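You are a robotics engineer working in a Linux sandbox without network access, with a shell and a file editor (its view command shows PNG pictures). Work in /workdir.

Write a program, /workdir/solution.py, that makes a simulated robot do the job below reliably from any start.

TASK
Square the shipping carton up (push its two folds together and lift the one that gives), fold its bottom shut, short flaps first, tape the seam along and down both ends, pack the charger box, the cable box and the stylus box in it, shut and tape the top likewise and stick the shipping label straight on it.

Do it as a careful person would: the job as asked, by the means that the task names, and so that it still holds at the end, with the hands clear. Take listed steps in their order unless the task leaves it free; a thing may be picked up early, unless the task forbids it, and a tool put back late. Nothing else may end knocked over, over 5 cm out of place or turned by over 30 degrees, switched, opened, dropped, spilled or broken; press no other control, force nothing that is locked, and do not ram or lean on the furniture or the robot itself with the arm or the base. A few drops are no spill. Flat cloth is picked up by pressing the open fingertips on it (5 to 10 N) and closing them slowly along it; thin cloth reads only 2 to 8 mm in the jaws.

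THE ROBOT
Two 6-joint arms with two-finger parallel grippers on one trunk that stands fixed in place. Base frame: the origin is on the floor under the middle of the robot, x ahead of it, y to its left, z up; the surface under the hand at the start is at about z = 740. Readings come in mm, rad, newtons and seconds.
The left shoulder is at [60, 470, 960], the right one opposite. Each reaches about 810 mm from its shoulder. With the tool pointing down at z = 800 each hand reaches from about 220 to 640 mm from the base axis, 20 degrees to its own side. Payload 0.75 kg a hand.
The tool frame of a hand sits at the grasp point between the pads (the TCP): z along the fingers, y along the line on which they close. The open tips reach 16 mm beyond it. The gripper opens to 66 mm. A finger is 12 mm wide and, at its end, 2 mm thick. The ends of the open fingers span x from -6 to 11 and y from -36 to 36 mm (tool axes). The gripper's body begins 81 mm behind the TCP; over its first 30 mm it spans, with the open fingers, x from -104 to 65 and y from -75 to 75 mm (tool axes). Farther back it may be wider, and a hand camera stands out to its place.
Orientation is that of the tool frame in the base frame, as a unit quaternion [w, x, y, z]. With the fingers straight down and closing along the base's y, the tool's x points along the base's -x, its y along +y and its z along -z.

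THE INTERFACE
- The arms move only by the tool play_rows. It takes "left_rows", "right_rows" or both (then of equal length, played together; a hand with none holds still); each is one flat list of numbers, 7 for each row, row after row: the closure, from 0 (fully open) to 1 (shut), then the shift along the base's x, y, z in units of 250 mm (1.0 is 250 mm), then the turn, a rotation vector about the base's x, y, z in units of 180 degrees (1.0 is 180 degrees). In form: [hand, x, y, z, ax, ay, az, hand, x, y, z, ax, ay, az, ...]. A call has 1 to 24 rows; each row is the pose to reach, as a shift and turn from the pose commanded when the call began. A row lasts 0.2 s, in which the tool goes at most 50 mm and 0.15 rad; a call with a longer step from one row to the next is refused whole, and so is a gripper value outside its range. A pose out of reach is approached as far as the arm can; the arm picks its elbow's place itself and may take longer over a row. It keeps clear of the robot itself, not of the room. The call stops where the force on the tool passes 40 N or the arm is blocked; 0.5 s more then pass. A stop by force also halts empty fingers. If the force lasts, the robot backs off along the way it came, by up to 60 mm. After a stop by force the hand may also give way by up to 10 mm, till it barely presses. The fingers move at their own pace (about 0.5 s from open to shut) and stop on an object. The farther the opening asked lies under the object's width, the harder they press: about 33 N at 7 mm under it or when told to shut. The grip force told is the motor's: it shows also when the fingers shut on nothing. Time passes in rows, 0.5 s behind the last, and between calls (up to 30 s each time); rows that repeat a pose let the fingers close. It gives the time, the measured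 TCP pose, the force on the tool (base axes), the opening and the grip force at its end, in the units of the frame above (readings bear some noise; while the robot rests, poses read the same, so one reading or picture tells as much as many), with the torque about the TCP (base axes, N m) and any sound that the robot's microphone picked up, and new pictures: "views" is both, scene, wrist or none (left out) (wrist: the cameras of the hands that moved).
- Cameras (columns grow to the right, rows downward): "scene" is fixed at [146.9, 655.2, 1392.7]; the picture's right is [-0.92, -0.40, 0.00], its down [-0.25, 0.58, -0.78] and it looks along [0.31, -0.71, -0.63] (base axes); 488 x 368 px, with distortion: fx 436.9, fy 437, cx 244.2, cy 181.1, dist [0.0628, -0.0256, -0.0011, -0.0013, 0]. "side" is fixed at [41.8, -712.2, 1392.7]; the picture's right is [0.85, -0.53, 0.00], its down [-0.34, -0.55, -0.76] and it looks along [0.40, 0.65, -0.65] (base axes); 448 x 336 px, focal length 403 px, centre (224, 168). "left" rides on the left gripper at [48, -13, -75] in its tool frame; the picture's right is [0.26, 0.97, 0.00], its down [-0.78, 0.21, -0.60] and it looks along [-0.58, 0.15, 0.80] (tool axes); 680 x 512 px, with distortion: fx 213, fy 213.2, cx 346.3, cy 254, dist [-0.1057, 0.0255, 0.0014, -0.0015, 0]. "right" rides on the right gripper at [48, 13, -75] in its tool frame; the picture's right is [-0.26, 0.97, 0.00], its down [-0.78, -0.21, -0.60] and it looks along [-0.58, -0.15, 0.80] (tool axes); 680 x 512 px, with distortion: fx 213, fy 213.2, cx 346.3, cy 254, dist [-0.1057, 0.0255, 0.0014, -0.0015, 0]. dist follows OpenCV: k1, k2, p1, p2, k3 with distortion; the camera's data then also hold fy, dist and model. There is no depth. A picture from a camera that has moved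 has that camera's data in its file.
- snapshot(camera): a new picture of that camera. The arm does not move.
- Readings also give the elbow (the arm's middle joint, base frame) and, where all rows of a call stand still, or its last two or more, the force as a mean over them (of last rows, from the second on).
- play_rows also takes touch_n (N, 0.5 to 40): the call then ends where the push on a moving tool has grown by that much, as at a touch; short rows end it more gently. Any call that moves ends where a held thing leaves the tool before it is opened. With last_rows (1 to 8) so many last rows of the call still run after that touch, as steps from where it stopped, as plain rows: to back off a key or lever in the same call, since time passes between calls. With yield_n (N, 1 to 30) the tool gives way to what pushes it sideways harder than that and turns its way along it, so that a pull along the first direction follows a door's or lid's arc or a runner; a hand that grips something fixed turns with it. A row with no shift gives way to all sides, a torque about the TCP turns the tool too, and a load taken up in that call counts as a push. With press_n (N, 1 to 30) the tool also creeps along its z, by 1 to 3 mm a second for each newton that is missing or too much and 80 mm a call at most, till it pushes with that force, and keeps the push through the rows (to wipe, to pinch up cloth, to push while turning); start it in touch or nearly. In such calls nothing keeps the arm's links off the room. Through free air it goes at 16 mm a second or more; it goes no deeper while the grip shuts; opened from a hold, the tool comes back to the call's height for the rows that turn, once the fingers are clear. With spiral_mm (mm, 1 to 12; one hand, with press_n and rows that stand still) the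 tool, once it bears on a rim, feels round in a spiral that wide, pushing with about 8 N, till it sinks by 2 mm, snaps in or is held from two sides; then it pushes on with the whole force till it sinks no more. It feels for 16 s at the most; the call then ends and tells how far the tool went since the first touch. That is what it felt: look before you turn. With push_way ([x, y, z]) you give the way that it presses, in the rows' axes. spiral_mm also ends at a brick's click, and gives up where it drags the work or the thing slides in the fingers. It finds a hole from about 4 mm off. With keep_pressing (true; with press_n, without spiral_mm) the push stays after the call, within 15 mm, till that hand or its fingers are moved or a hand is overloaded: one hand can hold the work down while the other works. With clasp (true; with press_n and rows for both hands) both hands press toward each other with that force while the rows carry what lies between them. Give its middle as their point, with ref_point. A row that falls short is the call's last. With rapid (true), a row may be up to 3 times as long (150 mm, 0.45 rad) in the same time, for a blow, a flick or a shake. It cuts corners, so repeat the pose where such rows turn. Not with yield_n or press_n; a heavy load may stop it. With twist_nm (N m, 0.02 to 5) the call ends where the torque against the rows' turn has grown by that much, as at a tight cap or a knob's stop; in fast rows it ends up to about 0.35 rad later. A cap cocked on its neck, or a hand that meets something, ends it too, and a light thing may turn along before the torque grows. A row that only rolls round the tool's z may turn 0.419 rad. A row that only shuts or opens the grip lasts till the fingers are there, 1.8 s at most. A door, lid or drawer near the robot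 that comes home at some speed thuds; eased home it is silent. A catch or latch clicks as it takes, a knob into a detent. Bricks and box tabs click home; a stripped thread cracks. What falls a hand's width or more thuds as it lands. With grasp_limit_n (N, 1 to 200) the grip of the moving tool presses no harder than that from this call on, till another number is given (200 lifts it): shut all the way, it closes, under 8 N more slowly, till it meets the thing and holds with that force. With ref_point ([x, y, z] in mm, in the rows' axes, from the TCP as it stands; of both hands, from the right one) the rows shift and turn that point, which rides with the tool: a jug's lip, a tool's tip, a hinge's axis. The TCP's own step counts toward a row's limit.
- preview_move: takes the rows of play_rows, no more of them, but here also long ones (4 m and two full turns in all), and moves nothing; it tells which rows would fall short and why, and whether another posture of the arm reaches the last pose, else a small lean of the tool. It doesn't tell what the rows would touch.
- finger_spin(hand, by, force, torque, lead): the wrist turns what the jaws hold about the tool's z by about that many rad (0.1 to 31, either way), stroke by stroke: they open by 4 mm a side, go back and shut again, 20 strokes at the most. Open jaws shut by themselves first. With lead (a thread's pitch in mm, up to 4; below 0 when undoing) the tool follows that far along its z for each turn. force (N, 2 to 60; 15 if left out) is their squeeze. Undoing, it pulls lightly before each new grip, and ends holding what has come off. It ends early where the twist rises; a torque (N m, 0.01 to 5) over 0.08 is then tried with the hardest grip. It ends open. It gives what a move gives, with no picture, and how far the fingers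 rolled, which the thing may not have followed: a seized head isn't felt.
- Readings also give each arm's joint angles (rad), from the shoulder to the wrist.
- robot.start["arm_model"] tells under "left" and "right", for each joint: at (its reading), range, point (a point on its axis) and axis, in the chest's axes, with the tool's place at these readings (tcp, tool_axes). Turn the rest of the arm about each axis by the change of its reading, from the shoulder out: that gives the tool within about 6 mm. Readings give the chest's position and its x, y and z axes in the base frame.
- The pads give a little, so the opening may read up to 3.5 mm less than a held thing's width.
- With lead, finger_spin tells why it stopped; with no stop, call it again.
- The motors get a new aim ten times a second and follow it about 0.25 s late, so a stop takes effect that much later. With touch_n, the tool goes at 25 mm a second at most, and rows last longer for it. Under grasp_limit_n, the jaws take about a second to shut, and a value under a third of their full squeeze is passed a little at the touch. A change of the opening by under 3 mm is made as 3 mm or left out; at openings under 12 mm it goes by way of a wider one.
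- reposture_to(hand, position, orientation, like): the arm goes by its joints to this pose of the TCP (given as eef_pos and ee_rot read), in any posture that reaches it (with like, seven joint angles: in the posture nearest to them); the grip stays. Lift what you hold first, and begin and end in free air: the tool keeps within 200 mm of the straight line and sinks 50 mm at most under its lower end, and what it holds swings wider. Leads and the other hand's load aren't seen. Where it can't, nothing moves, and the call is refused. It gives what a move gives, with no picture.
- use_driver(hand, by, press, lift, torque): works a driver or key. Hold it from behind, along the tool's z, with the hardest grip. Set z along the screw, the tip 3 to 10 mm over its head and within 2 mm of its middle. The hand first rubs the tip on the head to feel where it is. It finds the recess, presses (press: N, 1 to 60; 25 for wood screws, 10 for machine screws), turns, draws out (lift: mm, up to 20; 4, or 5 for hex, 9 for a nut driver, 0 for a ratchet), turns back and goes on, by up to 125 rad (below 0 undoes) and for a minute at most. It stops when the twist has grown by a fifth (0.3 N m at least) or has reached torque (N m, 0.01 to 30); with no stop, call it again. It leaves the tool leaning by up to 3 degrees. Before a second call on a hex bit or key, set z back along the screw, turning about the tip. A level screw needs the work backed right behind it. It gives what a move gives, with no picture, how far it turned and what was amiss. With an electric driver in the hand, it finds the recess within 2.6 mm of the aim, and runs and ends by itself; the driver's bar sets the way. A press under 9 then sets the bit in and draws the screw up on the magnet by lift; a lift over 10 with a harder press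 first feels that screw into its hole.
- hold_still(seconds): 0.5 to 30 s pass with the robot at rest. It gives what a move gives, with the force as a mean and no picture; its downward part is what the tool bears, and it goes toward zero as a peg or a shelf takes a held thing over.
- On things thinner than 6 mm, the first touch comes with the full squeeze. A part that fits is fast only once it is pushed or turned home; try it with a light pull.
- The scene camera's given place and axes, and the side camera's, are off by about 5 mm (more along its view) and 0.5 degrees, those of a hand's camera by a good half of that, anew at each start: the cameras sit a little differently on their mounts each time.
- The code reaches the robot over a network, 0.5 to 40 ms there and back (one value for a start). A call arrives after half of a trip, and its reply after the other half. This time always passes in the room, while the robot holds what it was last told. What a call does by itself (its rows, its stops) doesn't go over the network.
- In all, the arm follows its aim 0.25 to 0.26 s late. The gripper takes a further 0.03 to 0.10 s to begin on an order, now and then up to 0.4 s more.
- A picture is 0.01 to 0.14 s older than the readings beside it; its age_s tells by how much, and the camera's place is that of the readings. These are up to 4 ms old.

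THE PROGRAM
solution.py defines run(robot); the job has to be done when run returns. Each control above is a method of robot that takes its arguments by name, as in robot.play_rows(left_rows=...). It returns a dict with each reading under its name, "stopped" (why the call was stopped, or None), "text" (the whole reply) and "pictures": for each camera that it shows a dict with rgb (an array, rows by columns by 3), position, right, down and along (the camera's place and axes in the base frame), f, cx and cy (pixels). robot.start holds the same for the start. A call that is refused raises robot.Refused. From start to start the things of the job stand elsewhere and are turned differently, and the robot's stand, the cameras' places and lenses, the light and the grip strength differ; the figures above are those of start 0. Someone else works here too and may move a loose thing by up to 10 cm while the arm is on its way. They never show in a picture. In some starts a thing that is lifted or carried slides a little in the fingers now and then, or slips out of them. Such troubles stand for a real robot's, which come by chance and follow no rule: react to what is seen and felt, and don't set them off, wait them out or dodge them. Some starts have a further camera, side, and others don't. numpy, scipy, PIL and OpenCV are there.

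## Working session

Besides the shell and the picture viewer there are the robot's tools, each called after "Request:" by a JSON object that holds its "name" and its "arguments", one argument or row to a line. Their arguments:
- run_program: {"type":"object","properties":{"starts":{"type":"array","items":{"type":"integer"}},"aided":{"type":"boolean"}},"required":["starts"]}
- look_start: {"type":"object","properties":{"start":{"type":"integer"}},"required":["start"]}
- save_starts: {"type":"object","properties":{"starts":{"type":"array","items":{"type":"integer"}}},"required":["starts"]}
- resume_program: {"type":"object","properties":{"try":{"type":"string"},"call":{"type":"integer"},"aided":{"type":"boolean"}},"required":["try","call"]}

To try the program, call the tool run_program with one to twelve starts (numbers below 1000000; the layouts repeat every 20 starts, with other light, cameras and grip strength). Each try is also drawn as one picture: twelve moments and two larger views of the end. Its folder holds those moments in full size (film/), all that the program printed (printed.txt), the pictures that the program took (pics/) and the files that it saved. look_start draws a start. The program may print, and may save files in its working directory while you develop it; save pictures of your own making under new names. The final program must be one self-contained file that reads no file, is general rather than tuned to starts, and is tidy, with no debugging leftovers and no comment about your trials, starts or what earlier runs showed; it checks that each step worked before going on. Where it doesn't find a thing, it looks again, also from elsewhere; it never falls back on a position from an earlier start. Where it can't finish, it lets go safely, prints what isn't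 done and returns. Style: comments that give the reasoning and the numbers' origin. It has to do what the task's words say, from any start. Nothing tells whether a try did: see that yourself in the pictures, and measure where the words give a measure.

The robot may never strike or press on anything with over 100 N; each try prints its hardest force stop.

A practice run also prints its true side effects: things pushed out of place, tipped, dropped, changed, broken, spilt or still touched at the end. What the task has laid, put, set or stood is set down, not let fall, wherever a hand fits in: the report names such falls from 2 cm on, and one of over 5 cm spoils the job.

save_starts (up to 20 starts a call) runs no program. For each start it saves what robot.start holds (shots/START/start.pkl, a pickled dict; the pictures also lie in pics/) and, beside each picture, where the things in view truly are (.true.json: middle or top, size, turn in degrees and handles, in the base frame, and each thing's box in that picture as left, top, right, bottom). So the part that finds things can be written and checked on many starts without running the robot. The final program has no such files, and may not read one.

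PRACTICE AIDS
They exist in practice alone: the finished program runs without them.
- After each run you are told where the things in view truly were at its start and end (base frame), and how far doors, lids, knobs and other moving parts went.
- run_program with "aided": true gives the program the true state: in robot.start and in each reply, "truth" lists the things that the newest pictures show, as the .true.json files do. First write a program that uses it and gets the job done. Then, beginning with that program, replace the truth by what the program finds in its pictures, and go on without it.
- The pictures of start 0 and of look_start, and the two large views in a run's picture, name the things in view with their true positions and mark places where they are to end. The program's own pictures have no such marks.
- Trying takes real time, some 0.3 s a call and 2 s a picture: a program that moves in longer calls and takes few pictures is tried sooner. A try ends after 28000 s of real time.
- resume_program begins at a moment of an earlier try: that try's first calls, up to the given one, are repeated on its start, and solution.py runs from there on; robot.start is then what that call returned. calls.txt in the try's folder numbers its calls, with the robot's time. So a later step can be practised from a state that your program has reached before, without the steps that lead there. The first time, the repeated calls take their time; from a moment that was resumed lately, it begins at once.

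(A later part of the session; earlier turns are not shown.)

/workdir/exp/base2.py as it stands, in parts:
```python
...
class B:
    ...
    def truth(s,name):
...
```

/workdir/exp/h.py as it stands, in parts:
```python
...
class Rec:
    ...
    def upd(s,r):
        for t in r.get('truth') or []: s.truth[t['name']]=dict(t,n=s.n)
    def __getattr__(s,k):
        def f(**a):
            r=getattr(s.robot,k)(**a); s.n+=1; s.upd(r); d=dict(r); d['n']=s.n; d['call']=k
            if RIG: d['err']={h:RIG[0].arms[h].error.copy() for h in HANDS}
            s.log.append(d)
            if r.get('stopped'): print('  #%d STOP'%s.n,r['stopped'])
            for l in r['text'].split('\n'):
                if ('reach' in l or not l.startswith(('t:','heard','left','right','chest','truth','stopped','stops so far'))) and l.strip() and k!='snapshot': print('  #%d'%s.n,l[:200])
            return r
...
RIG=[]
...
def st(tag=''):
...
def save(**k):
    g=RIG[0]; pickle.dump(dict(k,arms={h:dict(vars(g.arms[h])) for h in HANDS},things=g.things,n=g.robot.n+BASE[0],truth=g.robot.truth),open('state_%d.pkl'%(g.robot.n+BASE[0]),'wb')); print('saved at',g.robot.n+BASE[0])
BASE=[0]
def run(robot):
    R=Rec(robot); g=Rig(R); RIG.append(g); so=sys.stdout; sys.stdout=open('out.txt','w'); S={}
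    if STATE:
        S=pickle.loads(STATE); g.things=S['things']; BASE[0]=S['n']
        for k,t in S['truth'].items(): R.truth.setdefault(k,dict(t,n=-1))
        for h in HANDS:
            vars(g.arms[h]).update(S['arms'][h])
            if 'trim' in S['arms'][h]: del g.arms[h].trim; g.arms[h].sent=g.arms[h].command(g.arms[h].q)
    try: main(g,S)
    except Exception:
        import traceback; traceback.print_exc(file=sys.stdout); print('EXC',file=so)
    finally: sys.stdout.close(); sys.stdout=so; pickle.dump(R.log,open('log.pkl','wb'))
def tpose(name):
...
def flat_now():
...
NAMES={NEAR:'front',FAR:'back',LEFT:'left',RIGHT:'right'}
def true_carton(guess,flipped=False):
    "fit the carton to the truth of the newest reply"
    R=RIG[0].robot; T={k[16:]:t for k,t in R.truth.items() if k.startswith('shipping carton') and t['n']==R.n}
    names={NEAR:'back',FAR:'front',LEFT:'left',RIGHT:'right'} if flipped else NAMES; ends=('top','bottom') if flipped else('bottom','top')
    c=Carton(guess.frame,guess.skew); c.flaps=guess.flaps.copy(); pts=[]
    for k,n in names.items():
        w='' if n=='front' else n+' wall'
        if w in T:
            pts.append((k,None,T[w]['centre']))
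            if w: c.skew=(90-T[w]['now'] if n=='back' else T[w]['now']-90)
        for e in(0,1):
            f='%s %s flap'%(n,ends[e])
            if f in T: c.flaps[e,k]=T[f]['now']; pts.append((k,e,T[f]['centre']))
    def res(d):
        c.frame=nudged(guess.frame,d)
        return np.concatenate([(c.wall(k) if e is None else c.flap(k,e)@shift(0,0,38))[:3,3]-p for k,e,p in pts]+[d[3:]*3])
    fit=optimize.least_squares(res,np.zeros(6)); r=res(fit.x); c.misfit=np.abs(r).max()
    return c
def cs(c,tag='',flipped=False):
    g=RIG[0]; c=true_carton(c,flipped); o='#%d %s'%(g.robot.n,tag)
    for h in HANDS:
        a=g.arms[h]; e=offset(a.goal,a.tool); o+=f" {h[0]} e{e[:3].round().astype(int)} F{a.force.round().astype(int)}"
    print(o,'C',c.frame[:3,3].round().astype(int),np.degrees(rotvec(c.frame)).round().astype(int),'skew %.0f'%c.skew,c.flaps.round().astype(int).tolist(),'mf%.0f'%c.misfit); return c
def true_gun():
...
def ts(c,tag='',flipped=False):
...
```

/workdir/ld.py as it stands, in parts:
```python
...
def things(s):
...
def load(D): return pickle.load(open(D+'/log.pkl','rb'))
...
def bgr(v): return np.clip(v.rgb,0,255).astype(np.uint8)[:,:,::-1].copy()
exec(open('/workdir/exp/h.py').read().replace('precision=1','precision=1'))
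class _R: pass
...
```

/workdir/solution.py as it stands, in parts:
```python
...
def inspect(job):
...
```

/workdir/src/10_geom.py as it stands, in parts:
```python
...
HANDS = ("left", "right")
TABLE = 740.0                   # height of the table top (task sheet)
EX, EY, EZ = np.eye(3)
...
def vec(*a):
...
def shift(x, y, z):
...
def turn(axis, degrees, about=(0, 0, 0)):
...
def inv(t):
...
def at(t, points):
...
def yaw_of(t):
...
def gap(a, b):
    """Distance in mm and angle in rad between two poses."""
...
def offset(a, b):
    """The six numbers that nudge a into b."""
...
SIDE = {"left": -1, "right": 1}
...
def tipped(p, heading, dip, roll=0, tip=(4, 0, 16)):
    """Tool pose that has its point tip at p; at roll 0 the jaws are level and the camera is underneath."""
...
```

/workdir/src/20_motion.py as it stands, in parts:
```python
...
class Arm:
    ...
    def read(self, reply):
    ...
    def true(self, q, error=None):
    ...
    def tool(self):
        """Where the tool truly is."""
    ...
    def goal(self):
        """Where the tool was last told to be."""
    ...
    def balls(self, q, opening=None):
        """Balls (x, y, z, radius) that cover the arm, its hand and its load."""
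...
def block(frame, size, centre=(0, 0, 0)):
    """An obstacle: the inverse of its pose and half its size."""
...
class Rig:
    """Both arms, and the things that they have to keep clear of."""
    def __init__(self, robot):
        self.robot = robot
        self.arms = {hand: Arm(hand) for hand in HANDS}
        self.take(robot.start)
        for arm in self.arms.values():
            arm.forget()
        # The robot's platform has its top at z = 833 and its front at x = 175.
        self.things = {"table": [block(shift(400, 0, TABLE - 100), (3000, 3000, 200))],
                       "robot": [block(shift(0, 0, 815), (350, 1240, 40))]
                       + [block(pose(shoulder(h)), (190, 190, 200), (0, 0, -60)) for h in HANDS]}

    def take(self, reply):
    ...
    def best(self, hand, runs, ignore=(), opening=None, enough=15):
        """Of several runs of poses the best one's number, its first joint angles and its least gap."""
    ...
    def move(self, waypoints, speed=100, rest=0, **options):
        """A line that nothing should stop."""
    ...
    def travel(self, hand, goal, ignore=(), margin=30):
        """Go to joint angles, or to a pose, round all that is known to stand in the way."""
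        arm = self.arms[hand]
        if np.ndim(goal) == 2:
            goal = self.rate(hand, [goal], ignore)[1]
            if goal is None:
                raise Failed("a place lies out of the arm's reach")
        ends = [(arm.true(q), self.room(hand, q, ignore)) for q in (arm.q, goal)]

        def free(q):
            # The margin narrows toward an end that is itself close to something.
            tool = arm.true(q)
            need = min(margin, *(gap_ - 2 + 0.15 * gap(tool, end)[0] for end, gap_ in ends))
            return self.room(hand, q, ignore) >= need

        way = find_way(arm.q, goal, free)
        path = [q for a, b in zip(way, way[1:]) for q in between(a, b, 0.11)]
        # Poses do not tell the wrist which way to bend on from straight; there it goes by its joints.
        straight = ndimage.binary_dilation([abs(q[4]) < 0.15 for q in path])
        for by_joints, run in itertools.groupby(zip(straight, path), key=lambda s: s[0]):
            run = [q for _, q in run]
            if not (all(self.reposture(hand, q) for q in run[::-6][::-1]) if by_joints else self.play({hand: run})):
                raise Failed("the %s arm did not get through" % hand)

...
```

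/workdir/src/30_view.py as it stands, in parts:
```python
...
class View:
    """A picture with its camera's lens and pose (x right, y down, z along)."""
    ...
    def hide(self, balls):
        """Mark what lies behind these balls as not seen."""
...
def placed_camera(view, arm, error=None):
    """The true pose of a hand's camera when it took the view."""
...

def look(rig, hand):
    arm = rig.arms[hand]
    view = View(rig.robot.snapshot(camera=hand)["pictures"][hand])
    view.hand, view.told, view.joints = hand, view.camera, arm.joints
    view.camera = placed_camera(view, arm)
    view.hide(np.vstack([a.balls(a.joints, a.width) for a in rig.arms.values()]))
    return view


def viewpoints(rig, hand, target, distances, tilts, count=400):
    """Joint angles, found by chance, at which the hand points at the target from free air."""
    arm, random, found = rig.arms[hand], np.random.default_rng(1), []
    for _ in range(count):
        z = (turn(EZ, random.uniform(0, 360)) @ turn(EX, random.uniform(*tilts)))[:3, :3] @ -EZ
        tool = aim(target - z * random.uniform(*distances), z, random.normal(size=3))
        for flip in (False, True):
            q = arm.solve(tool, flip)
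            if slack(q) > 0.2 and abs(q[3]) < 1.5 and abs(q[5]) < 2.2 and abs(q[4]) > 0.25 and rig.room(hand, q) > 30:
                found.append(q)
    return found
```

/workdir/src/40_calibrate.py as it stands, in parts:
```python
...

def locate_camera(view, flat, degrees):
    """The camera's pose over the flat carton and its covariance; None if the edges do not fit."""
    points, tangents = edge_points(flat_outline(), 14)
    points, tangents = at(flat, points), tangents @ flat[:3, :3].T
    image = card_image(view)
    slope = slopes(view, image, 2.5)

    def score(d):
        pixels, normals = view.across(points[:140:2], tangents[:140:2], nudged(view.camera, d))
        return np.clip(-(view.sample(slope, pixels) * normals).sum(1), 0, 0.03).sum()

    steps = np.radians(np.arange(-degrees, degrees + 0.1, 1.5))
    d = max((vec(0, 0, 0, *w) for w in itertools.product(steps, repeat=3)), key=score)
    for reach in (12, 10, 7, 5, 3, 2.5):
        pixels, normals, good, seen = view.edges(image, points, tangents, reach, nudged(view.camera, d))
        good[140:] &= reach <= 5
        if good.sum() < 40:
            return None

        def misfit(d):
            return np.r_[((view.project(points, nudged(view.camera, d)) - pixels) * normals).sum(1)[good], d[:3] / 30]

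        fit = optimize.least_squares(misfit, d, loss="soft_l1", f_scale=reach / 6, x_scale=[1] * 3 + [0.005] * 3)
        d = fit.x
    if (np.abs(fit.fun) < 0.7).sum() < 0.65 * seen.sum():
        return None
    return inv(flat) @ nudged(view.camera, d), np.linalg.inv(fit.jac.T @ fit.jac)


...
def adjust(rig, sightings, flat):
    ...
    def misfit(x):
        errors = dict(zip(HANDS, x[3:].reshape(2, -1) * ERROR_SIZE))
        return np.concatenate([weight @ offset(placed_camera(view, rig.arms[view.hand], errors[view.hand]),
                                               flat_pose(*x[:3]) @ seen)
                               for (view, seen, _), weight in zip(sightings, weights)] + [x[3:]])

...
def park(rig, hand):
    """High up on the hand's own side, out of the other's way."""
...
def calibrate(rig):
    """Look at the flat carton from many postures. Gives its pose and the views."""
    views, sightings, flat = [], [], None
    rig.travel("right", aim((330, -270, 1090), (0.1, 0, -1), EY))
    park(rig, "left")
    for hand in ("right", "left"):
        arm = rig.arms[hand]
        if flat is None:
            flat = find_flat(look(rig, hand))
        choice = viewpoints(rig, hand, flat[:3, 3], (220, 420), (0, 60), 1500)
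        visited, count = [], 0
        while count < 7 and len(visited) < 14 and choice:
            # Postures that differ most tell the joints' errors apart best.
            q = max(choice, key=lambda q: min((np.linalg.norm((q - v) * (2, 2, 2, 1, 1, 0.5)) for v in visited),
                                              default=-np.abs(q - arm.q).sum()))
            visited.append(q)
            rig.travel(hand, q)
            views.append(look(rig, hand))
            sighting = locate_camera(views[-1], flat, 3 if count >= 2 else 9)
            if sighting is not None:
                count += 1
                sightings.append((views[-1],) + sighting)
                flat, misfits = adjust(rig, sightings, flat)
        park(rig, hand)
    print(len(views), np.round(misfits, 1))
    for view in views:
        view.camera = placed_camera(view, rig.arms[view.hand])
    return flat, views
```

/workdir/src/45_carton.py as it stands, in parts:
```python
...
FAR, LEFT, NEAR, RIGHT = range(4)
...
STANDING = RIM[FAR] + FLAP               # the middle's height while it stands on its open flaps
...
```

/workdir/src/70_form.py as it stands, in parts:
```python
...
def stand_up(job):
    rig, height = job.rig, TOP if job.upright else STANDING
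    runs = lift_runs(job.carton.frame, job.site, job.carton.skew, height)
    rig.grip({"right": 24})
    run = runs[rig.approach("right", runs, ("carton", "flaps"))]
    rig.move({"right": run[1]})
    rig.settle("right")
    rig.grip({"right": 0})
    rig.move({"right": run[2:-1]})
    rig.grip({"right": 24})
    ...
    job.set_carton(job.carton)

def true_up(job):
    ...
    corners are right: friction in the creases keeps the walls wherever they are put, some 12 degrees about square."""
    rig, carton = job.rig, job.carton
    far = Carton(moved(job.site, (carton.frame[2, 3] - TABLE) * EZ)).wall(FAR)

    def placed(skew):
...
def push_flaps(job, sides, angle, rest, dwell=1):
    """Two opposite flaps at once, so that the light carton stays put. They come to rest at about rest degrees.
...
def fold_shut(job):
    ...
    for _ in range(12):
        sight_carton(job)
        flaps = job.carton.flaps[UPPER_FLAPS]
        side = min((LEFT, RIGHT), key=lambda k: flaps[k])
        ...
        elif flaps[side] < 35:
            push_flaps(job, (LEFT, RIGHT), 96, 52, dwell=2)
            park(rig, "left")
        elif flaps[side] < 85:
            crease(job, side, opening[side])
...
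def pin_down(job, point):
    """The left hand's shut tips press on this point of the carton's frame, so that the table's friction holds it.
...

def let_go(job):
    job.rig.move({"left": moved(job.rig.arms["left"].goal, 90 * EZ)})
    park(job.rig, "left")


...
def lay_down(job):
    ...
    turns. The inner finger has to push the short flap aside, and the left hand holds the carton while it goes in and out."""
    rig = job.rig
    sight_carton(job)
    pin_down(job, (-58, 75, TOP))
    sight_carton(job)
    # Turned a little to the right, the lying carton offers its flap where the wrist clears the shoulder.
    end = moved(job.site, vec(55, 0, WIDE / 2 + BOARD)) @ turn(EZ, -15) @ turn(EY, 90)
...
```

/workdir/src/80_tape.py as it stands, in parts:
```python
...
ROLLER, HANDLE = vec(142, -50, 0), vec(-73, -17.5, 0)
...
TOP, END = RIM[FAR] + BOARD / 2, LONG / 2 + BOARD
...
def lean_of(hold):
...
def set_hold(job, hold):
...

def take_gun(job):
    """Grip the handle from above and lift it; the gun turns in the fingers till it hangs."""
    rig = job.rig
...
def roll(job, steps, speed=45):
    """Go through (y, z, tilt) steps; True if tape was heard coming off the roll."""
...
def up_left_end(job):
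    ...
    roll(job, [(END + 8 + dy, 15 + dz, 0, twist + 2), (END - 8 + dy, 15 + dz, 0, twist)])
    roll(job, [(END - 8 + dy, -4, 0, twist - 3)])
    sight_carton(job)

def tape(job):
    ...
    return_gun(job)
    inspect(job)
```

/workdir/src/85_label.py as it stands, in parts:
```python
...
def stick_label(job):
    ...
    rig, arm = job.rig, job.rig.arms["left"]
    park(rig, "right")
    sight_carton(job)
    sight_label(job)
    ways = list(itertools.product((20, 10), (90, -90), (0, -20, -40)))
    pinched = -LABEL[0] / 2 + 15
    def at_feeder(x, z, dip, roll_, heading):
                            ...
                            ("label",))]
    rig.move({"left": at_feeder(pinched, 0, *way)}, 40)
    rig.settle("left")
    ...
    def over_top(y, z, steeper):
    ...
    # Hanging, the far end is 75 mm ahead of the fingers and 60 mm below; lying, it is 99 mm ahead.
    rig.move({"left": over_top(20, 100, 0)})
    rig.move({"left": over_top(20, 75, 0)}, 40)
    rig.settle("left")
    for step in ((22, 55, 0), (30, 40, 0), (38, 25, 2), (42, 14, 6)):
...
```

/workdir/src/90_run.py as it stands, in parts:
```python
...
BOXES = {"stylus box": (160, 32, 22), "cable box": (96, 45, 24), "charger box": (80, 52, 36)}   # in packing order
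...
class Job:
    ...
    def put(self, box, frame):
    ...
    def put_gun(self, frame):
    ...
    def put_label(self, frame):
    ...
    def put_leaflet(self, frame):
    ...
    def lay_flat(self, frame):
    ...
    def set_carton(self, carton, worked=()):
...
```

Request:
{"name": "resume_program", "arguments": {
  "try": "075_start13",
  "call": 552,
  "aided": true
}}

```text
start 13: the program ran to its end; ended at 1005 s after 3 calls; force stops 3, the hardest at 41 N; side effects: none; picture: runs/076_start13/film.png
truly, at the start (base frame, mm): shipping carton middle [425.0, -175.0, 742.0], turned -90.0 degrees; charger box middle [427.0, 10.0, 758.0], turned 13.0 degrees; shipping carton inside top [380.0, -175.0, 818.0], turned -90.0 degrees; cable box middle [434.0, 150.0, 752.0], turned 140.0 degrees; stylus box middle [329.0, 128.0, 751.0], turned 106.0 degrees; shipping label middle [535.0, 95.0, 815.0], turned -90.0 degrees; shipping carton left bottom flap middle [340.0, -140.0, 748.0], turned to 0.0 degrees (shut 90.0, open 0.0); shipping carton front bottom flap middle [336.0, -175.0, 742.0], turned to 0.0 degrees (shut 90.0, open 0.0); shipping carton left wall middle [425.0, -140.0, 748.0], turned to 2.0 degrees (shut 90.0, open 0.0); shipping carton back bottom flap middle [336.0, -325.0, 751.0], turned to 0.0 degrees (shut 90.0, open 0.0); shipping carton back wall middle [425.0, -325.0, 751.0], turned to 178.0 degrees (shut 90.0, open 0.0); shipping carton right bottom flap middle [340.0, -360.0, 744.0], turned to -0.0 degrees (shut 90.0, open 0.0); shipping carton left top flap middle [510.0, -140.0, 748.0], turned to 0.0 degrees (shut 90.0, open 0.0); shipping carton front top flap middle [514.0, -175.0, 742.0], turned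 to 0.0 degrees (shut 90.0, open 0.0); shipping carton right wall middle [425.0, -360.0, 744.0], turned to 2.0 degrees (shut 90.0, open 0.0); shipping carton back top flap middle [514.0, -325.0, 751.0], turned to 0.0 degrees (shut 90.0, open 0.0)
truly, at the end (base frame, mm): shipping carton middle [382.0, -162.0, 793.0], turned -73.0 degrees; charger box middle [378.0, 238.0, 758.0], turned 44.0 degrees; shipping carton inside top [308.0, -185.0, 748.0], turned -73.0 degrees; cable box middle [434.0, 150.0, 752.0], turned 140.0 degrees; stylus box middle [247.0, -166.0, 790.0], turned 111.0 degrees; shipping label middle [535.0, 95.0, 815.0], turned -90.0 degrees; shipping carton front top flap middle [390.0, -159.0, 881.0], turned to -12.7 degrees (shut 90.0, open 0.0); shipping carton right top flap middle [338.0, -281.0, 876.0], turned to 14.4 degrees (shut 90.0, open 0.0); shipping carton left top flap middle [281.0, -101.0, 868.0], turned to 41.1 degrees (shut 90.0, open 0.0); label feeder middle [561.0, 95.0, 777.0], turned -90.0 degrees; shipping carton back top flap middle [217.0, -210.0, 877.0], turned to -27.9 degrees (shut 90.0, open 0.0); shipping carton right wall middle [341.0, -290.0, 793.0], turned to 91.0 degrees (shut 90.0, open 0.0); shipping carton left wall middle [275.0, -77.0, 793.0], turned to 91.0 degrees (shut 90.0, open 0.0); shipping carton front bottom flap middle [345.0, -173.0, 742.0], turned to 89.9 degrees (shut 90.0, open 0.0); shipping carton right bottom flap middle [331.0, -253.0, 746.0], turned to 89.7 degrees (shut 90.0, open 0.0); shipping carton left bottom flap middle [285.0, -113.0, 746.0], turned to 89.7 degrees (shut 90.0, open 0.0)
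truly, parts that move: shipping carton left bottom flap turns from 90 (shut) to 0 (open) degrees: 0 at the start, 0 to 90.3 on the way, 89.7 at the end; shipping carton front bottom flap turns from 90 (shut) to 0 (open) degrees: 0 at the start, 0 to 90.3 on the way, 89.9 at the end; shipping carton left wall turns from 90 (shut) to 0 (open) degrees: 2 at the start, 2 to 91.1 on the way, 91 at the end; shipping carton back bottom flap turns from 90 (shut) to 0 (open) degrees: 0 at the start, 0 to 90.2 on the way, 89.9 at the end; shipping carton back wall turns from 90 (shut) to 0 (open) degrees: 178 at the start, 88.9 to 178 on the way, 89 at the end; shipping carton right bottom flap turns from 90 (shut) to 0 (open) degrees: -0 at the start, -0 to 90.8 on the way, 89.7 at the end; shipping carton left top flap turns from 90 (shut) to 0 (open) degrees: 0 at the start, -1.4 to 80.1 on the way, 41.1 at the end; shipping carton front top flap turns from 90 (shut) to 0 (open) degrees: 0 at the start, -43.8 to 2 on the way, -12.7 at the end
EXC
```

```bash
cd /workdir; ./o | cut -c1-170
```

```text
runs/076_start13
== 10 taping the top
  #2 left hand out of reach, approached as far as the arm can: row 1 (row 1: the arm is stretched; short by 39.0 mm and 0.07 rad)
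Traceback (most recent call last):
  File "solution.py", line 1677, in run
    try: main(g,S)
         ~~~~^^^^^
  File "solution.py", line 1734, in main
    t=time.process_time(); print('==',k,STEPS[k][0]); STEPS[k][1](job); print('   cpu %.0f'%(time.process_time()-t),end=' '); checkpoint(job,k+1)
                                                      ~~~~~~~~~~~^^^^^
  File "solution.py", line 1461, in tape
    park(rig, "left")
    ~~~~^^^^^^^^^^^^^
  File "solution.py", line 717, in park
    rig.travel(hand, vec(0.35, -0.35, 1.75, 0, 1.65, 0.35))
    ~~~~~~~~~~^^^^^^^^^^^^^^^^^^^^^^^^^^^^^^^^^^^^^^^^^^^^^
  File "solution.py", line 480, in travel
    raise Failed("the %s arm did not get through" % hand)
<run_path>.Failed: the left arm did not get through
```

```bash
cd /workdir; ls shots/0/pics shots/1/pics; python3 mont.py v/a.png 4 0.72 $(for s in 0 1 3 6 7 8 9 11 12 14 15 18; do ls shots/$s/pics/*scene.png; done); python3 - <<'E'
import sys; sys.path.insert(0,'/workdir')
from ld import *
N=set()
for s in range(20):
    T=things(s); N|=set(T); st_=pickle.load(open(f'shots/{s}/start.pkl','rb'))
    print(s,{k:np.round(v['position']).astype(int).tolist() for k,v in st_['pictures'].items() if k in('scene','side')},[ (n[:3],*np.round(T[n]['centre'][:2]).astype(int).tolist(),int(T[n]['yaw'])) for n in BOXES if n in T])
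print([n for n in N if not n.startswith('shipping carton')])
E
```

```text
shots/0/pics:
000_left.json
000_left.png
000_left.true.json
000_right.json
000_right.png
000_right.true.json
000_scene.json
000_scene.png
000_scene.true.json
000_side.json
000_side.png
000_side.true.json

shots/1/pics:
000_left.json
000_left.png
000_left.true.json
000_right.json
000_right.png
000_right.true.json
000_scene.json
000_scene.png
000_scene.true.json
000_side.json
000_side.png
000_side.true.json
0 {'scene': [147, 655, 1393], 'side': [42, -712, 1393]} [('sty', 281, 178, -80), ('cab', 403, 78, -49), ('cha', 419, 226, 76)]
1 {'scene': [-3, -860, 1359], 'side': [-292, 482, 1802]} [('sty', 251, 68, -93), ('cab', 455, 173, 0), ('cha', 348, -23, -114)]
2 {'scene': [212, -825, 1395], 'side': [220, 562, 1307]} [('sty', 270, 75, -88), ('cab', 337, 87, 107), ('cha', 513, -29, -168)]
3 {'scene': [207, -1079, 1615], 'side': [-165, 328, 1417]} [('sty', 392, 132, -102), ('cab', 555, 233, 54), ('cha', 494, -3, -95)]
4 {'scene': [218, -830, 1379], 'side': [-45, 461, 1898]} [('sty', 252, 113, -85), ('cab', 392, 135, 107), ('cha', 357, 4, -106)]
5 {'scene': [7, 291, 1577], 'side': [168, -672, 1572]} [('sty', 314, 58, -107), ('cab', 444, 169, 11), ('cha', 431, 33, 176)]
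6 {'scene': [-252, -1048, 2112], 'side': [625, 402, 1564]} [('sty', 425, 32, 161), ('cab', 495, 139, 20), ('cha', 461, -119, -162)]
7 {'scene': [234, -699, 1586], 'side': [725, 189, 1586]} [('sty', 291, 17, -175), ('cab', 328, 116, 4), ('cha', 394, -89, -90)]
8 {'scene': [722, 146, 1622], 'side': [-157, -639, 1908]} [('sty', 270, 110, 10), ('cab', 230, 209, -72), ('cha', 313, 25, -87)]
9 {'scene': [109, -882, 1390], 'side': [528, 526, 1390]} [('sty', 287, 109, 143), ('cab', 536, -108, -172), ('cha', 281, -62, -86)]
10 {'scene': [205, 481, 1442], 'side': [120, -712, 1442]} [('sty', 340, 28, -165), ('cab', 607, -70, -26), ('cha', 355, 132, 119)]
11 {'scene': [713, 209, 1618], 'side': [-316, -1098, 2105]} [('sty', 412, -20, -176), ('cab', 262, 247, 175), ('cha', 264, -54, 162)]
12 {'scene': [130, -844, 1395], 'side': [28, 227, 1592]} [('sty', 320, 25, -88), ('cab', 408, 142, 101), ('cha', 434, -39, -106)]
13 {'scene': [124, -784, 1382], 'side': [-112, 401, 1382]} [('sty', 329, 128, 106), ('cab', 434, 150, 140), ('cha', 427, 10, 13)]
14 {'scene': [760, 724, 1774], 'side': [-363, -699, 2144]} [('sty', 258, 123, -97), ('cab', 357, 255, 98), ('cha', 356, 84, 37)]
15 {'scene': [-138, 370, 1436], 'side': [23, -815, 1436]} [('sty', 220, 25, -88), ('cab', 320, 160, -34), ('cha', 386, -58, -7)]
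16 {'scene': [285, -684, 1613], 'side': [795, 182, 1613]} [('sty', 371, -53, 102), ('cab', 423, 98, -126), ('cha', 495, -84, -64)]
17 {'scene': [198, -834, 1457], 'side': [-16, -1391, 1912]} [('sty', 415, 30, 174), ('cab', 446, 138, -80), ('cha', 454, -111, -21)]
18 {'scene': [651, 418, 1528], 'side': [170, -916, 1780]} [('sty', 370, 75, -88), ('cab', 455, 112, 122), ('cha', 477, -3, -59)]
19 {'scene': [196, -773, 1369], 'side': [-210, 811, 2170]} [('sty', 257, 96, -95), ('cab', 375, 262, -33), ('cha', 370, 62, -165)]
['red tape gun', 'shipping label', 'cable box', 'leaflet', 'label feeder', 'stylus box', 'charger box']
```

View /workdir/v/a.png

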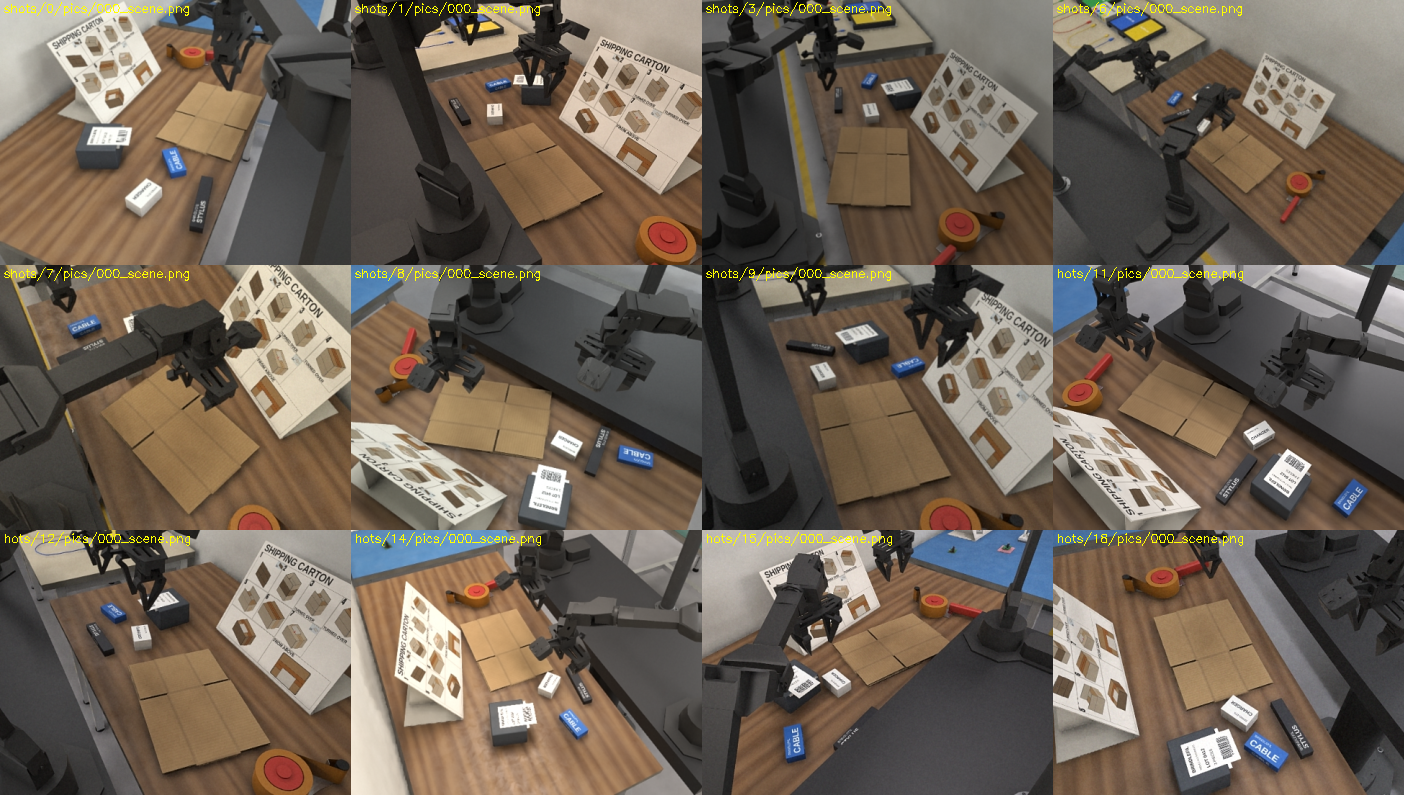

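```bash
cd /workdir && ls runs/075_start13/pics/*.png | xargs -n1 basename | tr '\n' ' '; python3 - <<'E'
import sys; sys.path.insert(0,'/workdir')
from ld import *
L=load('runs/075_start13'); P={d['n']:d['pictures'] for d in L if d.get('pictures')}
print([(n,list(p)) for n,p in P.items()])
ims=[list(P[n].values())[0]['rgb'][:,:,::-1] for n in sorted(P) if n in (215,227,241,223) or n in(196,53,56,59)]
print(len(ims))
E
```

```text
419_scene.png 420_scene.png 428_scene.png 429_scene.png 433_left.png 436_left.png 443_left.png 445_right.png 446_scene.png 447_scene.png 451_left.png 456_left.png 460_left.png 465_scene.png 469_right.png 473_right.png 478_right.png 484_scene.png 488_left.png 490_left.png 494_left.png 496_right.png 497_scene.png 498_scene.png 502_left.png 504_left.png 508_left.png 513_scene.png 517_right.png 519_right.png 523_right.png 528_scene.png 532_left.png 534_left.png 538_left.png 543_scene.png 547_right.png 549_right.png 553_right.png 558_scene.png 572_scene.png 580_scene.png 588_scene.png 598_scene.png 609_scene.png 614_right.png 624_right.png 625_scene.png 633_right.png 635_right.png 637_right.png 640_right.png 645_right.png 647_right.png 649_right.png 656_scene.png 659_right.png 661_right.png [(1, ['scene']), (2, ['scene']), (10, ['scene']), (11, ['scene']), (15, ['left']), (18, ['left']), (25, ['left']), (27, ['right']), (28, ['scene']), (29, ['scene']), (33, ['left']), (38, ['left']), (42, ['left']), (47, ['scene']), (51, ['right']), (55, ['right']), (60, ['right']), (66, ['scene']), (70, ['left']), (72, ['left']), (76, ['left']), (78, ['right']), (79, ['scene']), (80, ['scene']), (84, ['left']), (86, ['left']), (90, ['left']), (95, ['scene']), (99, ['right']), (101, ['right']), (105, ['right']), (110, ['scene']), (114, ['left']), (116, ['left']),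 (120, ['left']), (125, ['scene']), (129, ['right']), (131, ['right']), (135, ['right']), (140, ['scene']), (154, ['scene']), (162, ['scene']), (170, ['scene']), (180, ['scene']), (191, ['scene']), (196, ['right']), (206, ['right']), (207, ['scene']), (215, ['right']), (217, ['right']), (219, ['right']), (222, ['right']), (227, ['right']), (229, ['right']), (231, ['right']), (238, ['scene']), (241, ['right']), (243, ['right'])]
4
```

```bash
cd /workdir && D=runs/075_start13/pics; python3 mont.py v/a.png 3 0.75 $D/614_right.png $D/624_right.png $D/633_right.png $D/640_right.png $D/649_right.png $D/661_right.png $D/517_right.png $D/519_right.png $D/523_right.png
```

```text
(no output)
```

View /workdir/v/a.png

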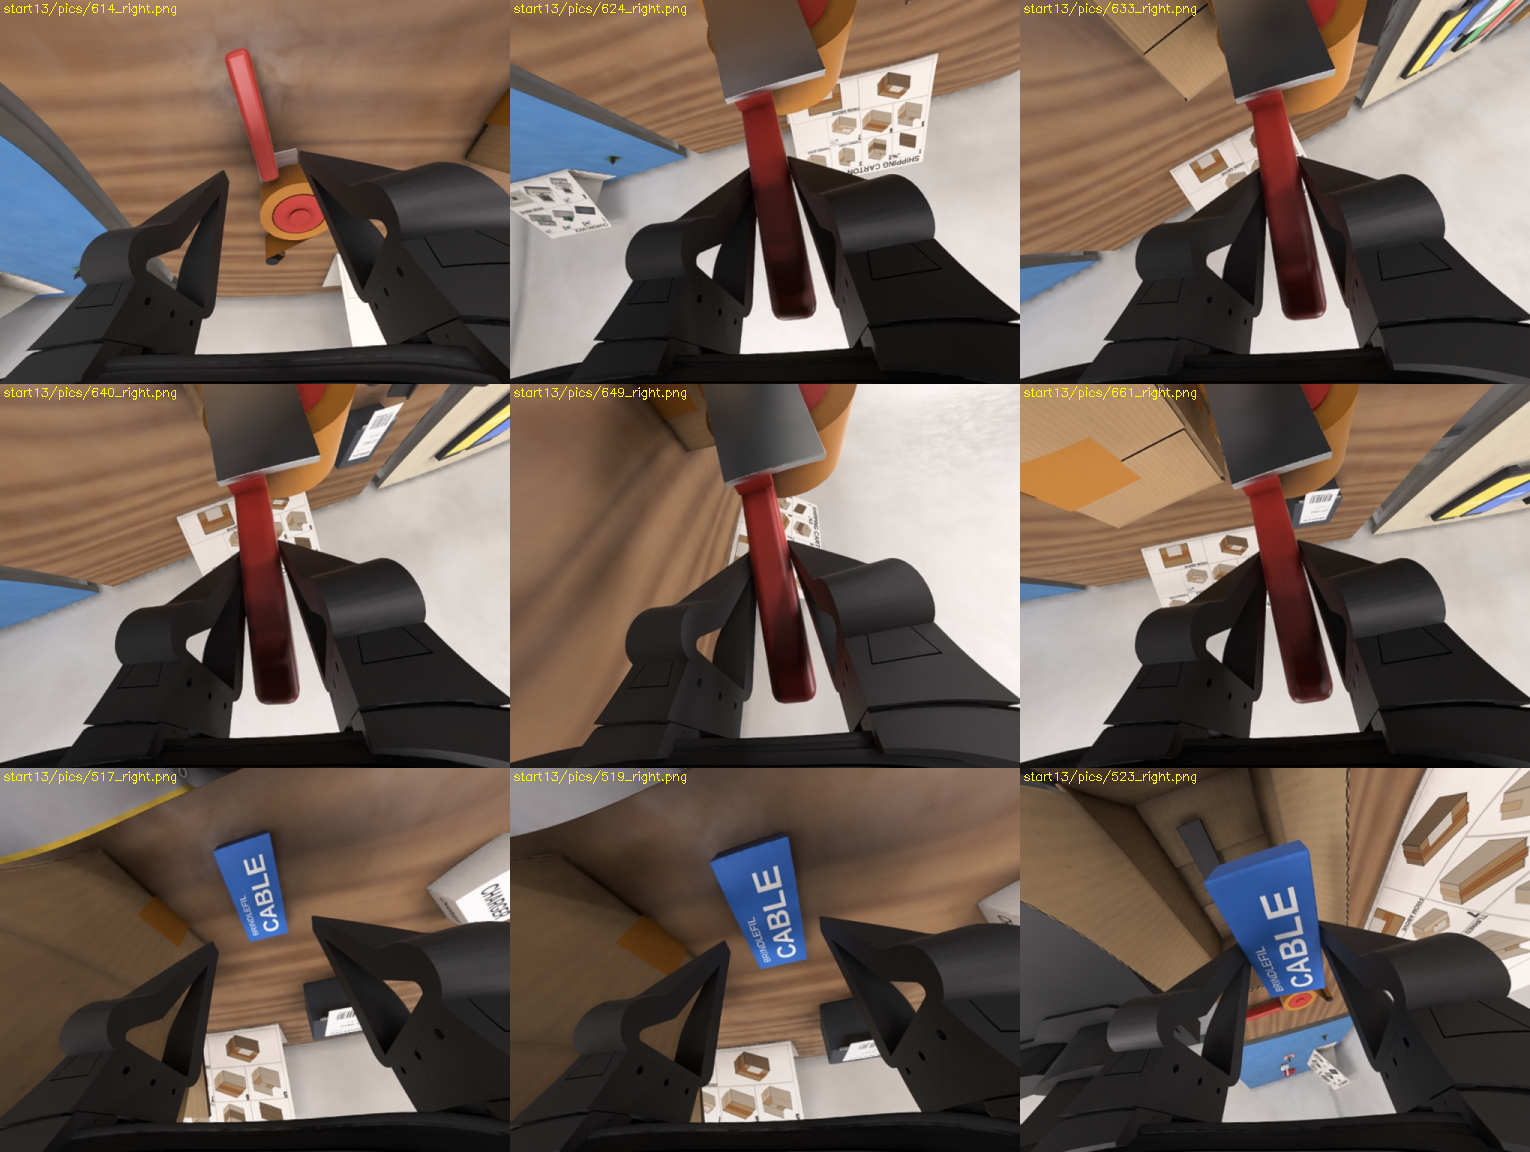

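```bash
cd /workdir && df -h . | tail -1; du -sh runs; rm -f runs/0[0-5]*/log.pkl.bak; python3 - <<'E'
p='src/30_view.py'; s=open(p).read()
a=s.index('def look(rig, hand):'); b=s.index('def viewpoints')
s=s[:a]+'''def look(rig, name):
    view = View(rig.robot.snapshot(camera=name)["pictures"][name])
    view.name, view.told = name, view.camera
    if name in HANDS:
        view.joints = rig.arms[name].joints
        view.camera = placed_camera(view, rig.arms[name])
    else:
        view.camera = rig.fixed[name]
    view.hide(np.vstack([a.balls(a.joints, a.width) for a in rig.arms.values()]))
    return view


def look_round(rig):
    return [look(rig, name) for name in (*HANDS, *rig.fixed)]


def gaze(rig, hand, target, headings, dips, distance, rolls=(90, -90)):
    """Point the hand so that the target shows between its camera's edge and its fingers."""
    runs = [[tipped(target, *way, (40, 0, distance))] for way in itertools.product(headings, dips, rolls)]
    _, q, room = rig.best(hand, runs, enough=40)
    if room > 15:
        rig.travel(hand, q)


'''+s[b:]
open(p,'w').write(s)
p='src/20_motion.py'; s=open(p).read()
s=s.replace('''        self.take(robot.start)
''','''        self.fixed = {name: View(picture).camera for name, picture in robot.start["pictures"].items() if name not in HANDS}
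        self.take(robot.start)
''')
s=s.replace('''        ends = [(arm.true(q), self.room''','''        if np.abs(goal - arm.q).max() < 0.01:
            return
        ends = [(arm.true(q), self.room''')
open(p,'w').write(s)
p='src/40_calibrate.py'; s=open(p).read()
s=s.replace("view.hand","view.name")
s=s.replace("def locate_camera(view, flat, degrees):","def locate_camera(view, flat, degrees, mm=30):").replace("d[:3] / 30]","d[:3] / mm]")
s=s.replace('''    print(len(views), np.round(misfits, 1))
''','''    print(len(views), np.round(misfits, 1))
    for name in rig.fixed:
        views.append(look(rig, name))
        sighting = locate_camera(views[-1], flat, 1.5, 1.5)
        print('   fixed',name,None if sighting is None else offset(rig.fixed[name],flat @ sighting[0])*(1,1,1,57,57,57))
        if sighting is not None:
            views[-1].camera = rig.fixed[name] = flat @ sighting[0]
''').replace('''    for view in views:
        view.camera = placed''','''    for view in views[:-len(rig.fixed)]:
        view.camera = placed''')
open(p,'w').write(s)
p='src/80_tape.py'; s=open(p).read()
s=s.replace('''    roll(job, [(END - 8 + dy, -4, 0, twist - 3)])
    sight_carton(job)''','''    roll(job, [(END - 8 + dy, -4, 0, twist - 3)])
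    sight_carton(job, ())''')
s=s.replace('''    take_gun(job)
    sight_carton(job)''','''    take_gun(job)
    sight_carton(job, ["left"])''').replace('''    let_go(job)
    sight_carton(job)
''','''    let_go(job)
    sight_carton(job, ["left"])
    park(rig, "left")
''').replace("    inspect(job)\n","    sight_carton(job)\n")
open(p,'w').write(s)
p='src/70_form.py'; s=open(p).read()
s=s.replace('''    rig = job.rig
    sight_carton(job)
    pin_down(job, (-58, 75, TOP))
    sight_carton(job)
''','''    rig = job.rig
    pin_down(job, (-58, 75, TOP))
    sight_carton(job, ["right"])
''')
s=s.replace('''    rig, carton = job.rig, job.carton
    start = carton.flaps''','''    rig, carton = job.rig, job.carton
    park(rig, "left")
    start = carton.flaps''')
s=s.replace('''            push_flaps(job, (LEFT, RIGHT), 96, 52, dwell=2)
            park(rig, "left")
''','''            push_flaps(job, (LEFT, RIGHT), 96, 52, dwell=2)
''')
s=s.replace('''    rig, height = job.rig, TOP if job.upright else STANDING
''','''    rig, height = job.rig, TOP if job.upright else STANDING
    park(rig, "left")
''')
open(p,'w').write(s)
p='src/60_boxes.py'; s=open(p).read()
s=s.replace("            sight_carton(job)\n","            sight_carton(job, [\"right\"])\n")
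open(p,'w').write(s)
p='src/85_label.py'; s=open(p).read()
s=s.replace('''    park(rig, "right")
    sight_carton(job)
    sight_label(job)
''','''    park(rig, "right")
    sight_label(job)
''')
s=s.replace('''    rig.move({"left": at_feeder(pinched, 0, *way)}, 40)''','''    sight_label(job, False)
    rig.move({"left": at_feeder(pinched, 0, *way)}, 40)''')
s=s.replace('''    rig.move({"left": over_top(20, 100, 0)})
''','''    rig.move({"left": over_top(20, 100, 0)})
    sight_held_label(job)
''')
s+="    sight_carton(job)\n"
open(p,'w').write(s)
E
cat > exp/aid.py <<'E'


def survey_views(rig):
    views = []
    for hand, spots in (("right", ((330, -270, 80), (620, -250, 55), (420, -590, 80))),
                        ("left", ((300, 40, 88), (520, 40, 65), (380, 300, 85)))):
        for x, y, dip in spots:
            gaze(rig, hand, vec(x, y, TABLE), (0, 20 * SIDE[hand]), (dip,), 340 if dip > 60 else 420, (0, 180))
            views.append(look(rig, hand))
        park(rig, hand)
    return views + [look(rig, name) for name in rig.fixed]


def carton_views(job, hands):
    middle = at(job.carton.frame, (0, 0, 25))
    for hand in hands:
        gaze(job.rig, hand, middle, np.array((65, 80)) * SIDE[hand], (45,), 320)
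    return look_round(job.rig)


DATA=[]
def record(job,kind,views,**k):
    g=job.rig; V=[]
    for v in views:
        d={a:b for a,b in vars(v).items() if a not in('rgb','log','free')}; d['png']=cv2.imencode('.png',v.rgb.astype(np.uint8))[1]; d['fpng']=cv2.imencode('.png',v.free)[1]; V.append(d)
    J={a:b for a,b in vars(job).items() if a not in('rig','boxes','carton')}
    with open('data.pkl','ab') as f: pickle.dump(dict(k,kind=kind,n=g.robot.n,views=V,job=J,boxes={n:dict(vars(b)) for n,b in job.boxes.items()},carton=dict(vars(job.carton)) if hasattr(job,'carton') else None,
        arms={h:dict(vars(g.arms[h])) for h in HANDS},things=g.things,fixed=g.fixed,truth=g.robot.truth),f)
def truth_of(job,n): return job.rig.robot.truth[n]
def survey(job):
    g=job.rig
    g.things['unknown']=[block(shift(400,0,TABLE),(1000,2000,180)),block(shift(780,-200,TABLE),(500,1200,540))]
    flat,views=calibrate(g); job.lay_flat(flat); record(job,'survey',views+survey_views(g)); del g.things['unknown']
    T=g.robot.truth
    for b in job.boxes.values(): job.put(b,tpose(b.name))
    job.put_gun(tpose('red tape gun')@shift(0,2,0)); job.put_label(tpose('shipping label')@turn(EZ,90))
    F=tpose('leaflet'); F[2,3]=TABLE; job.put_leaflet(F)
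    job.front=min(at(F,(0,0,0))[0]-490,min(b.balls()[:,0].min()-15 for b in job.boxes.values())); job.left_edge=300
    print('flat',flat[:2,3],yaw_of(flat),'front',job.front,'gun',job.gun[:2,3],yaw_of(job.gun),'label',job.label[:2,3],yaw_of(job.label),'leaflet',F[:2,3],yaw_of(F))
def sight_box(job,hand,box):
    record(job,'box',[look(job.rig,hand)],box=box.name); t=truth_of(job,box.name)
    if t['n']!=job.rig.robot.n: print('   box not seen'); return False
    F=tpose(box.name); job.put(box,min((F,F@turn(EZ,180)),key=lambda f:gap(f,box.frame)[1])); return True
def sight_held_box(job,hand,box,grasp):
    record(job,'held box',[look(job.rig,hand)],box=box.name,grasp=grasp); t=truth_of(job,box.name); a=job.rig.arms[hand]
    d=at(inv(a.tool@inv(grasp)),t['centre']); print('   held',box.name,d.round(),'tilt',t['tilt'],'w',a.width)
    return shift(*-d)@grasp if np.abs(d).max()<25 else None
def find_box(job,box):
    for h in HANDS: park(job.rig,h)
    record(job,'find box',look_round(job.rig),box=box.name); print('   find',truth_of(job,box.name)); job.put(box,tpose(box.name))
def sight_flat(job):
    park(job.rig,'left'); gaze(job.rig,'right',job.flat[:3,3],(0,20),(80,),330,(0,180))
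    record(job,'flat',look_round(job.rig)); F=flat_now()@shift(0,1,0); print('   flat off',at(inv(job.flat),F[:3,3]).round(),round(yaw_of(F)-yaw_of(job.flat))); job.lay_flat(F)
def sight_carton(job,hands=HANDS):
    V=carton_views(job,hands); c=cs(job.carton,'sight',job.upright,len(V)); record(job,'carton',V,hands=hands,true=dict(vars(c))); job.set_carton(c)
def sight_gun(job):
    record(job,'gun',[look(job.rig,'right')]); job.put_gun(tpose('red tape gun')@shift(0,2,0))
def sight_hold(job):
    V=look_round(job.rig); record(job,'hold',V,true=true_gun()); set_hold(job,inv(job.rig.arms['right'].tool)@true_gun())
    if job.rig.arms['right'].goal[1,3]<-470 and job.rig.arms['right'].goal[2,3]>1030: print('   lean %.0f'%lean_of(job.hold),at(job.hold,HANDLE).round())
def sight_label(job,move=True):
    if move: gaze(job.rig,'left',job.label[:3,3],(-20,-50),(65,),170,(0,180,90,-90))
    record(job,'label',[look(job.rig,'left')]); job.put_label(tpose('shipping label')@turn(EZ,90))
def sight_held_label(job):
    record(job,'held label',look_round(job.rig))
def watch(job,tag):
    c=job.carton; t=job.rig.robot.truth; st(tag)
def watch_gun(job,tag): ts(job.carton,str(tuple(x if isinstance(x,str) else int(x) for x in tag)),job.upright)
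def watch_label(job,tag):
    g=job.rig; t=g.robot.truth['shipping label']; a=g.arms['left']; c=true_carton(job.carton,True)
    print('#%d'%g.robot.n,tag,'e',offset(a.goal,a.tool)[:3].round(),'label',(at(inv(c.frame),t['centre'])-(0,0,TOP)).round(),'yaw',t['yaw']-round(yaw_of(c.frame)),'tilt',t['tilt'],np.array(t['foot_top_z'])-845,c.frame[:2,3].round())
E
python3 - <<'E'
p='/workdir/exp/h.py'; s=open(p).read()
s=s.replace("def true_carton(guess,flipped=False):","def true_carton(guess,flipped=False,back=1):").replace("and t['n']==R.n}","and t['n']>R.n-back}")
s=s.replace("def cs(c,tag='',flipped=False):\n    g=RIG[0]; c=true_carton(c,flipped)","def cs(c,tag='',flipped=False,back=1):\n    g=RIG[0]; c=true_carton(c,flipped,back)")
s=s.replace("d=dict(r); d['n']","d=dict(r); d.pop('pictures',None); d['n']")
s=s.replace('''        for t in r.get('truth') or []: s.truth[t['name']]=dict(t,n=s.n)''','''        for t in r.get('truth') or []:
            o=s.truth.get(t['name'])
            if o and RIG and t['name'] in('shipping carton','red tape gun','shipping label','label feeder','leaflet',*BOXES) and np.linalg.norm(np.subtract(t['centre'],o['centre']))>15 and abs(t['centre'][2]-o['centre'][2])<3 and 'right_eef_pos' in r and min(r['left_opening'],r['right_opening'])>-1 and min(np.linalg.norm(np.subtract(r[h+'_eef_pos'],t['centre'])) for h in HANDS)>(0 if t['name']!='shipping carton' else 0) and t['foot_top_z'][0]<745+75*('label' in t['name']): print('  #%d SLID'%s.n,t['name'],o['centre'],o['yaw'],'->',t['centre'],t['yaw'],'since',o['n'])
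            s.truth[t['name']]=dict(t,n=s.n)''')
s=s.replace("things=g.things,n=g","things=g.things,fixed=g.fixed,n=g").replace("g.things=S['things']; BASE","g.things=S['things']; g.fixed=S.get('fixed',g.fixed); BASE")
s=s.replace("self.fixed","self.fixed")
s=s.replace("R=Rec(robot); g=Rig(R)","R=Rec(robot); R.start=dict(R.start,pictures=R.start.get('pictures') or {}); g=Rig(R)")
open(p,'w').write(s)
E
./go 13
```

```text
/dev/vda        252G  3.0G   79G   4% /
1.4G	runs
```

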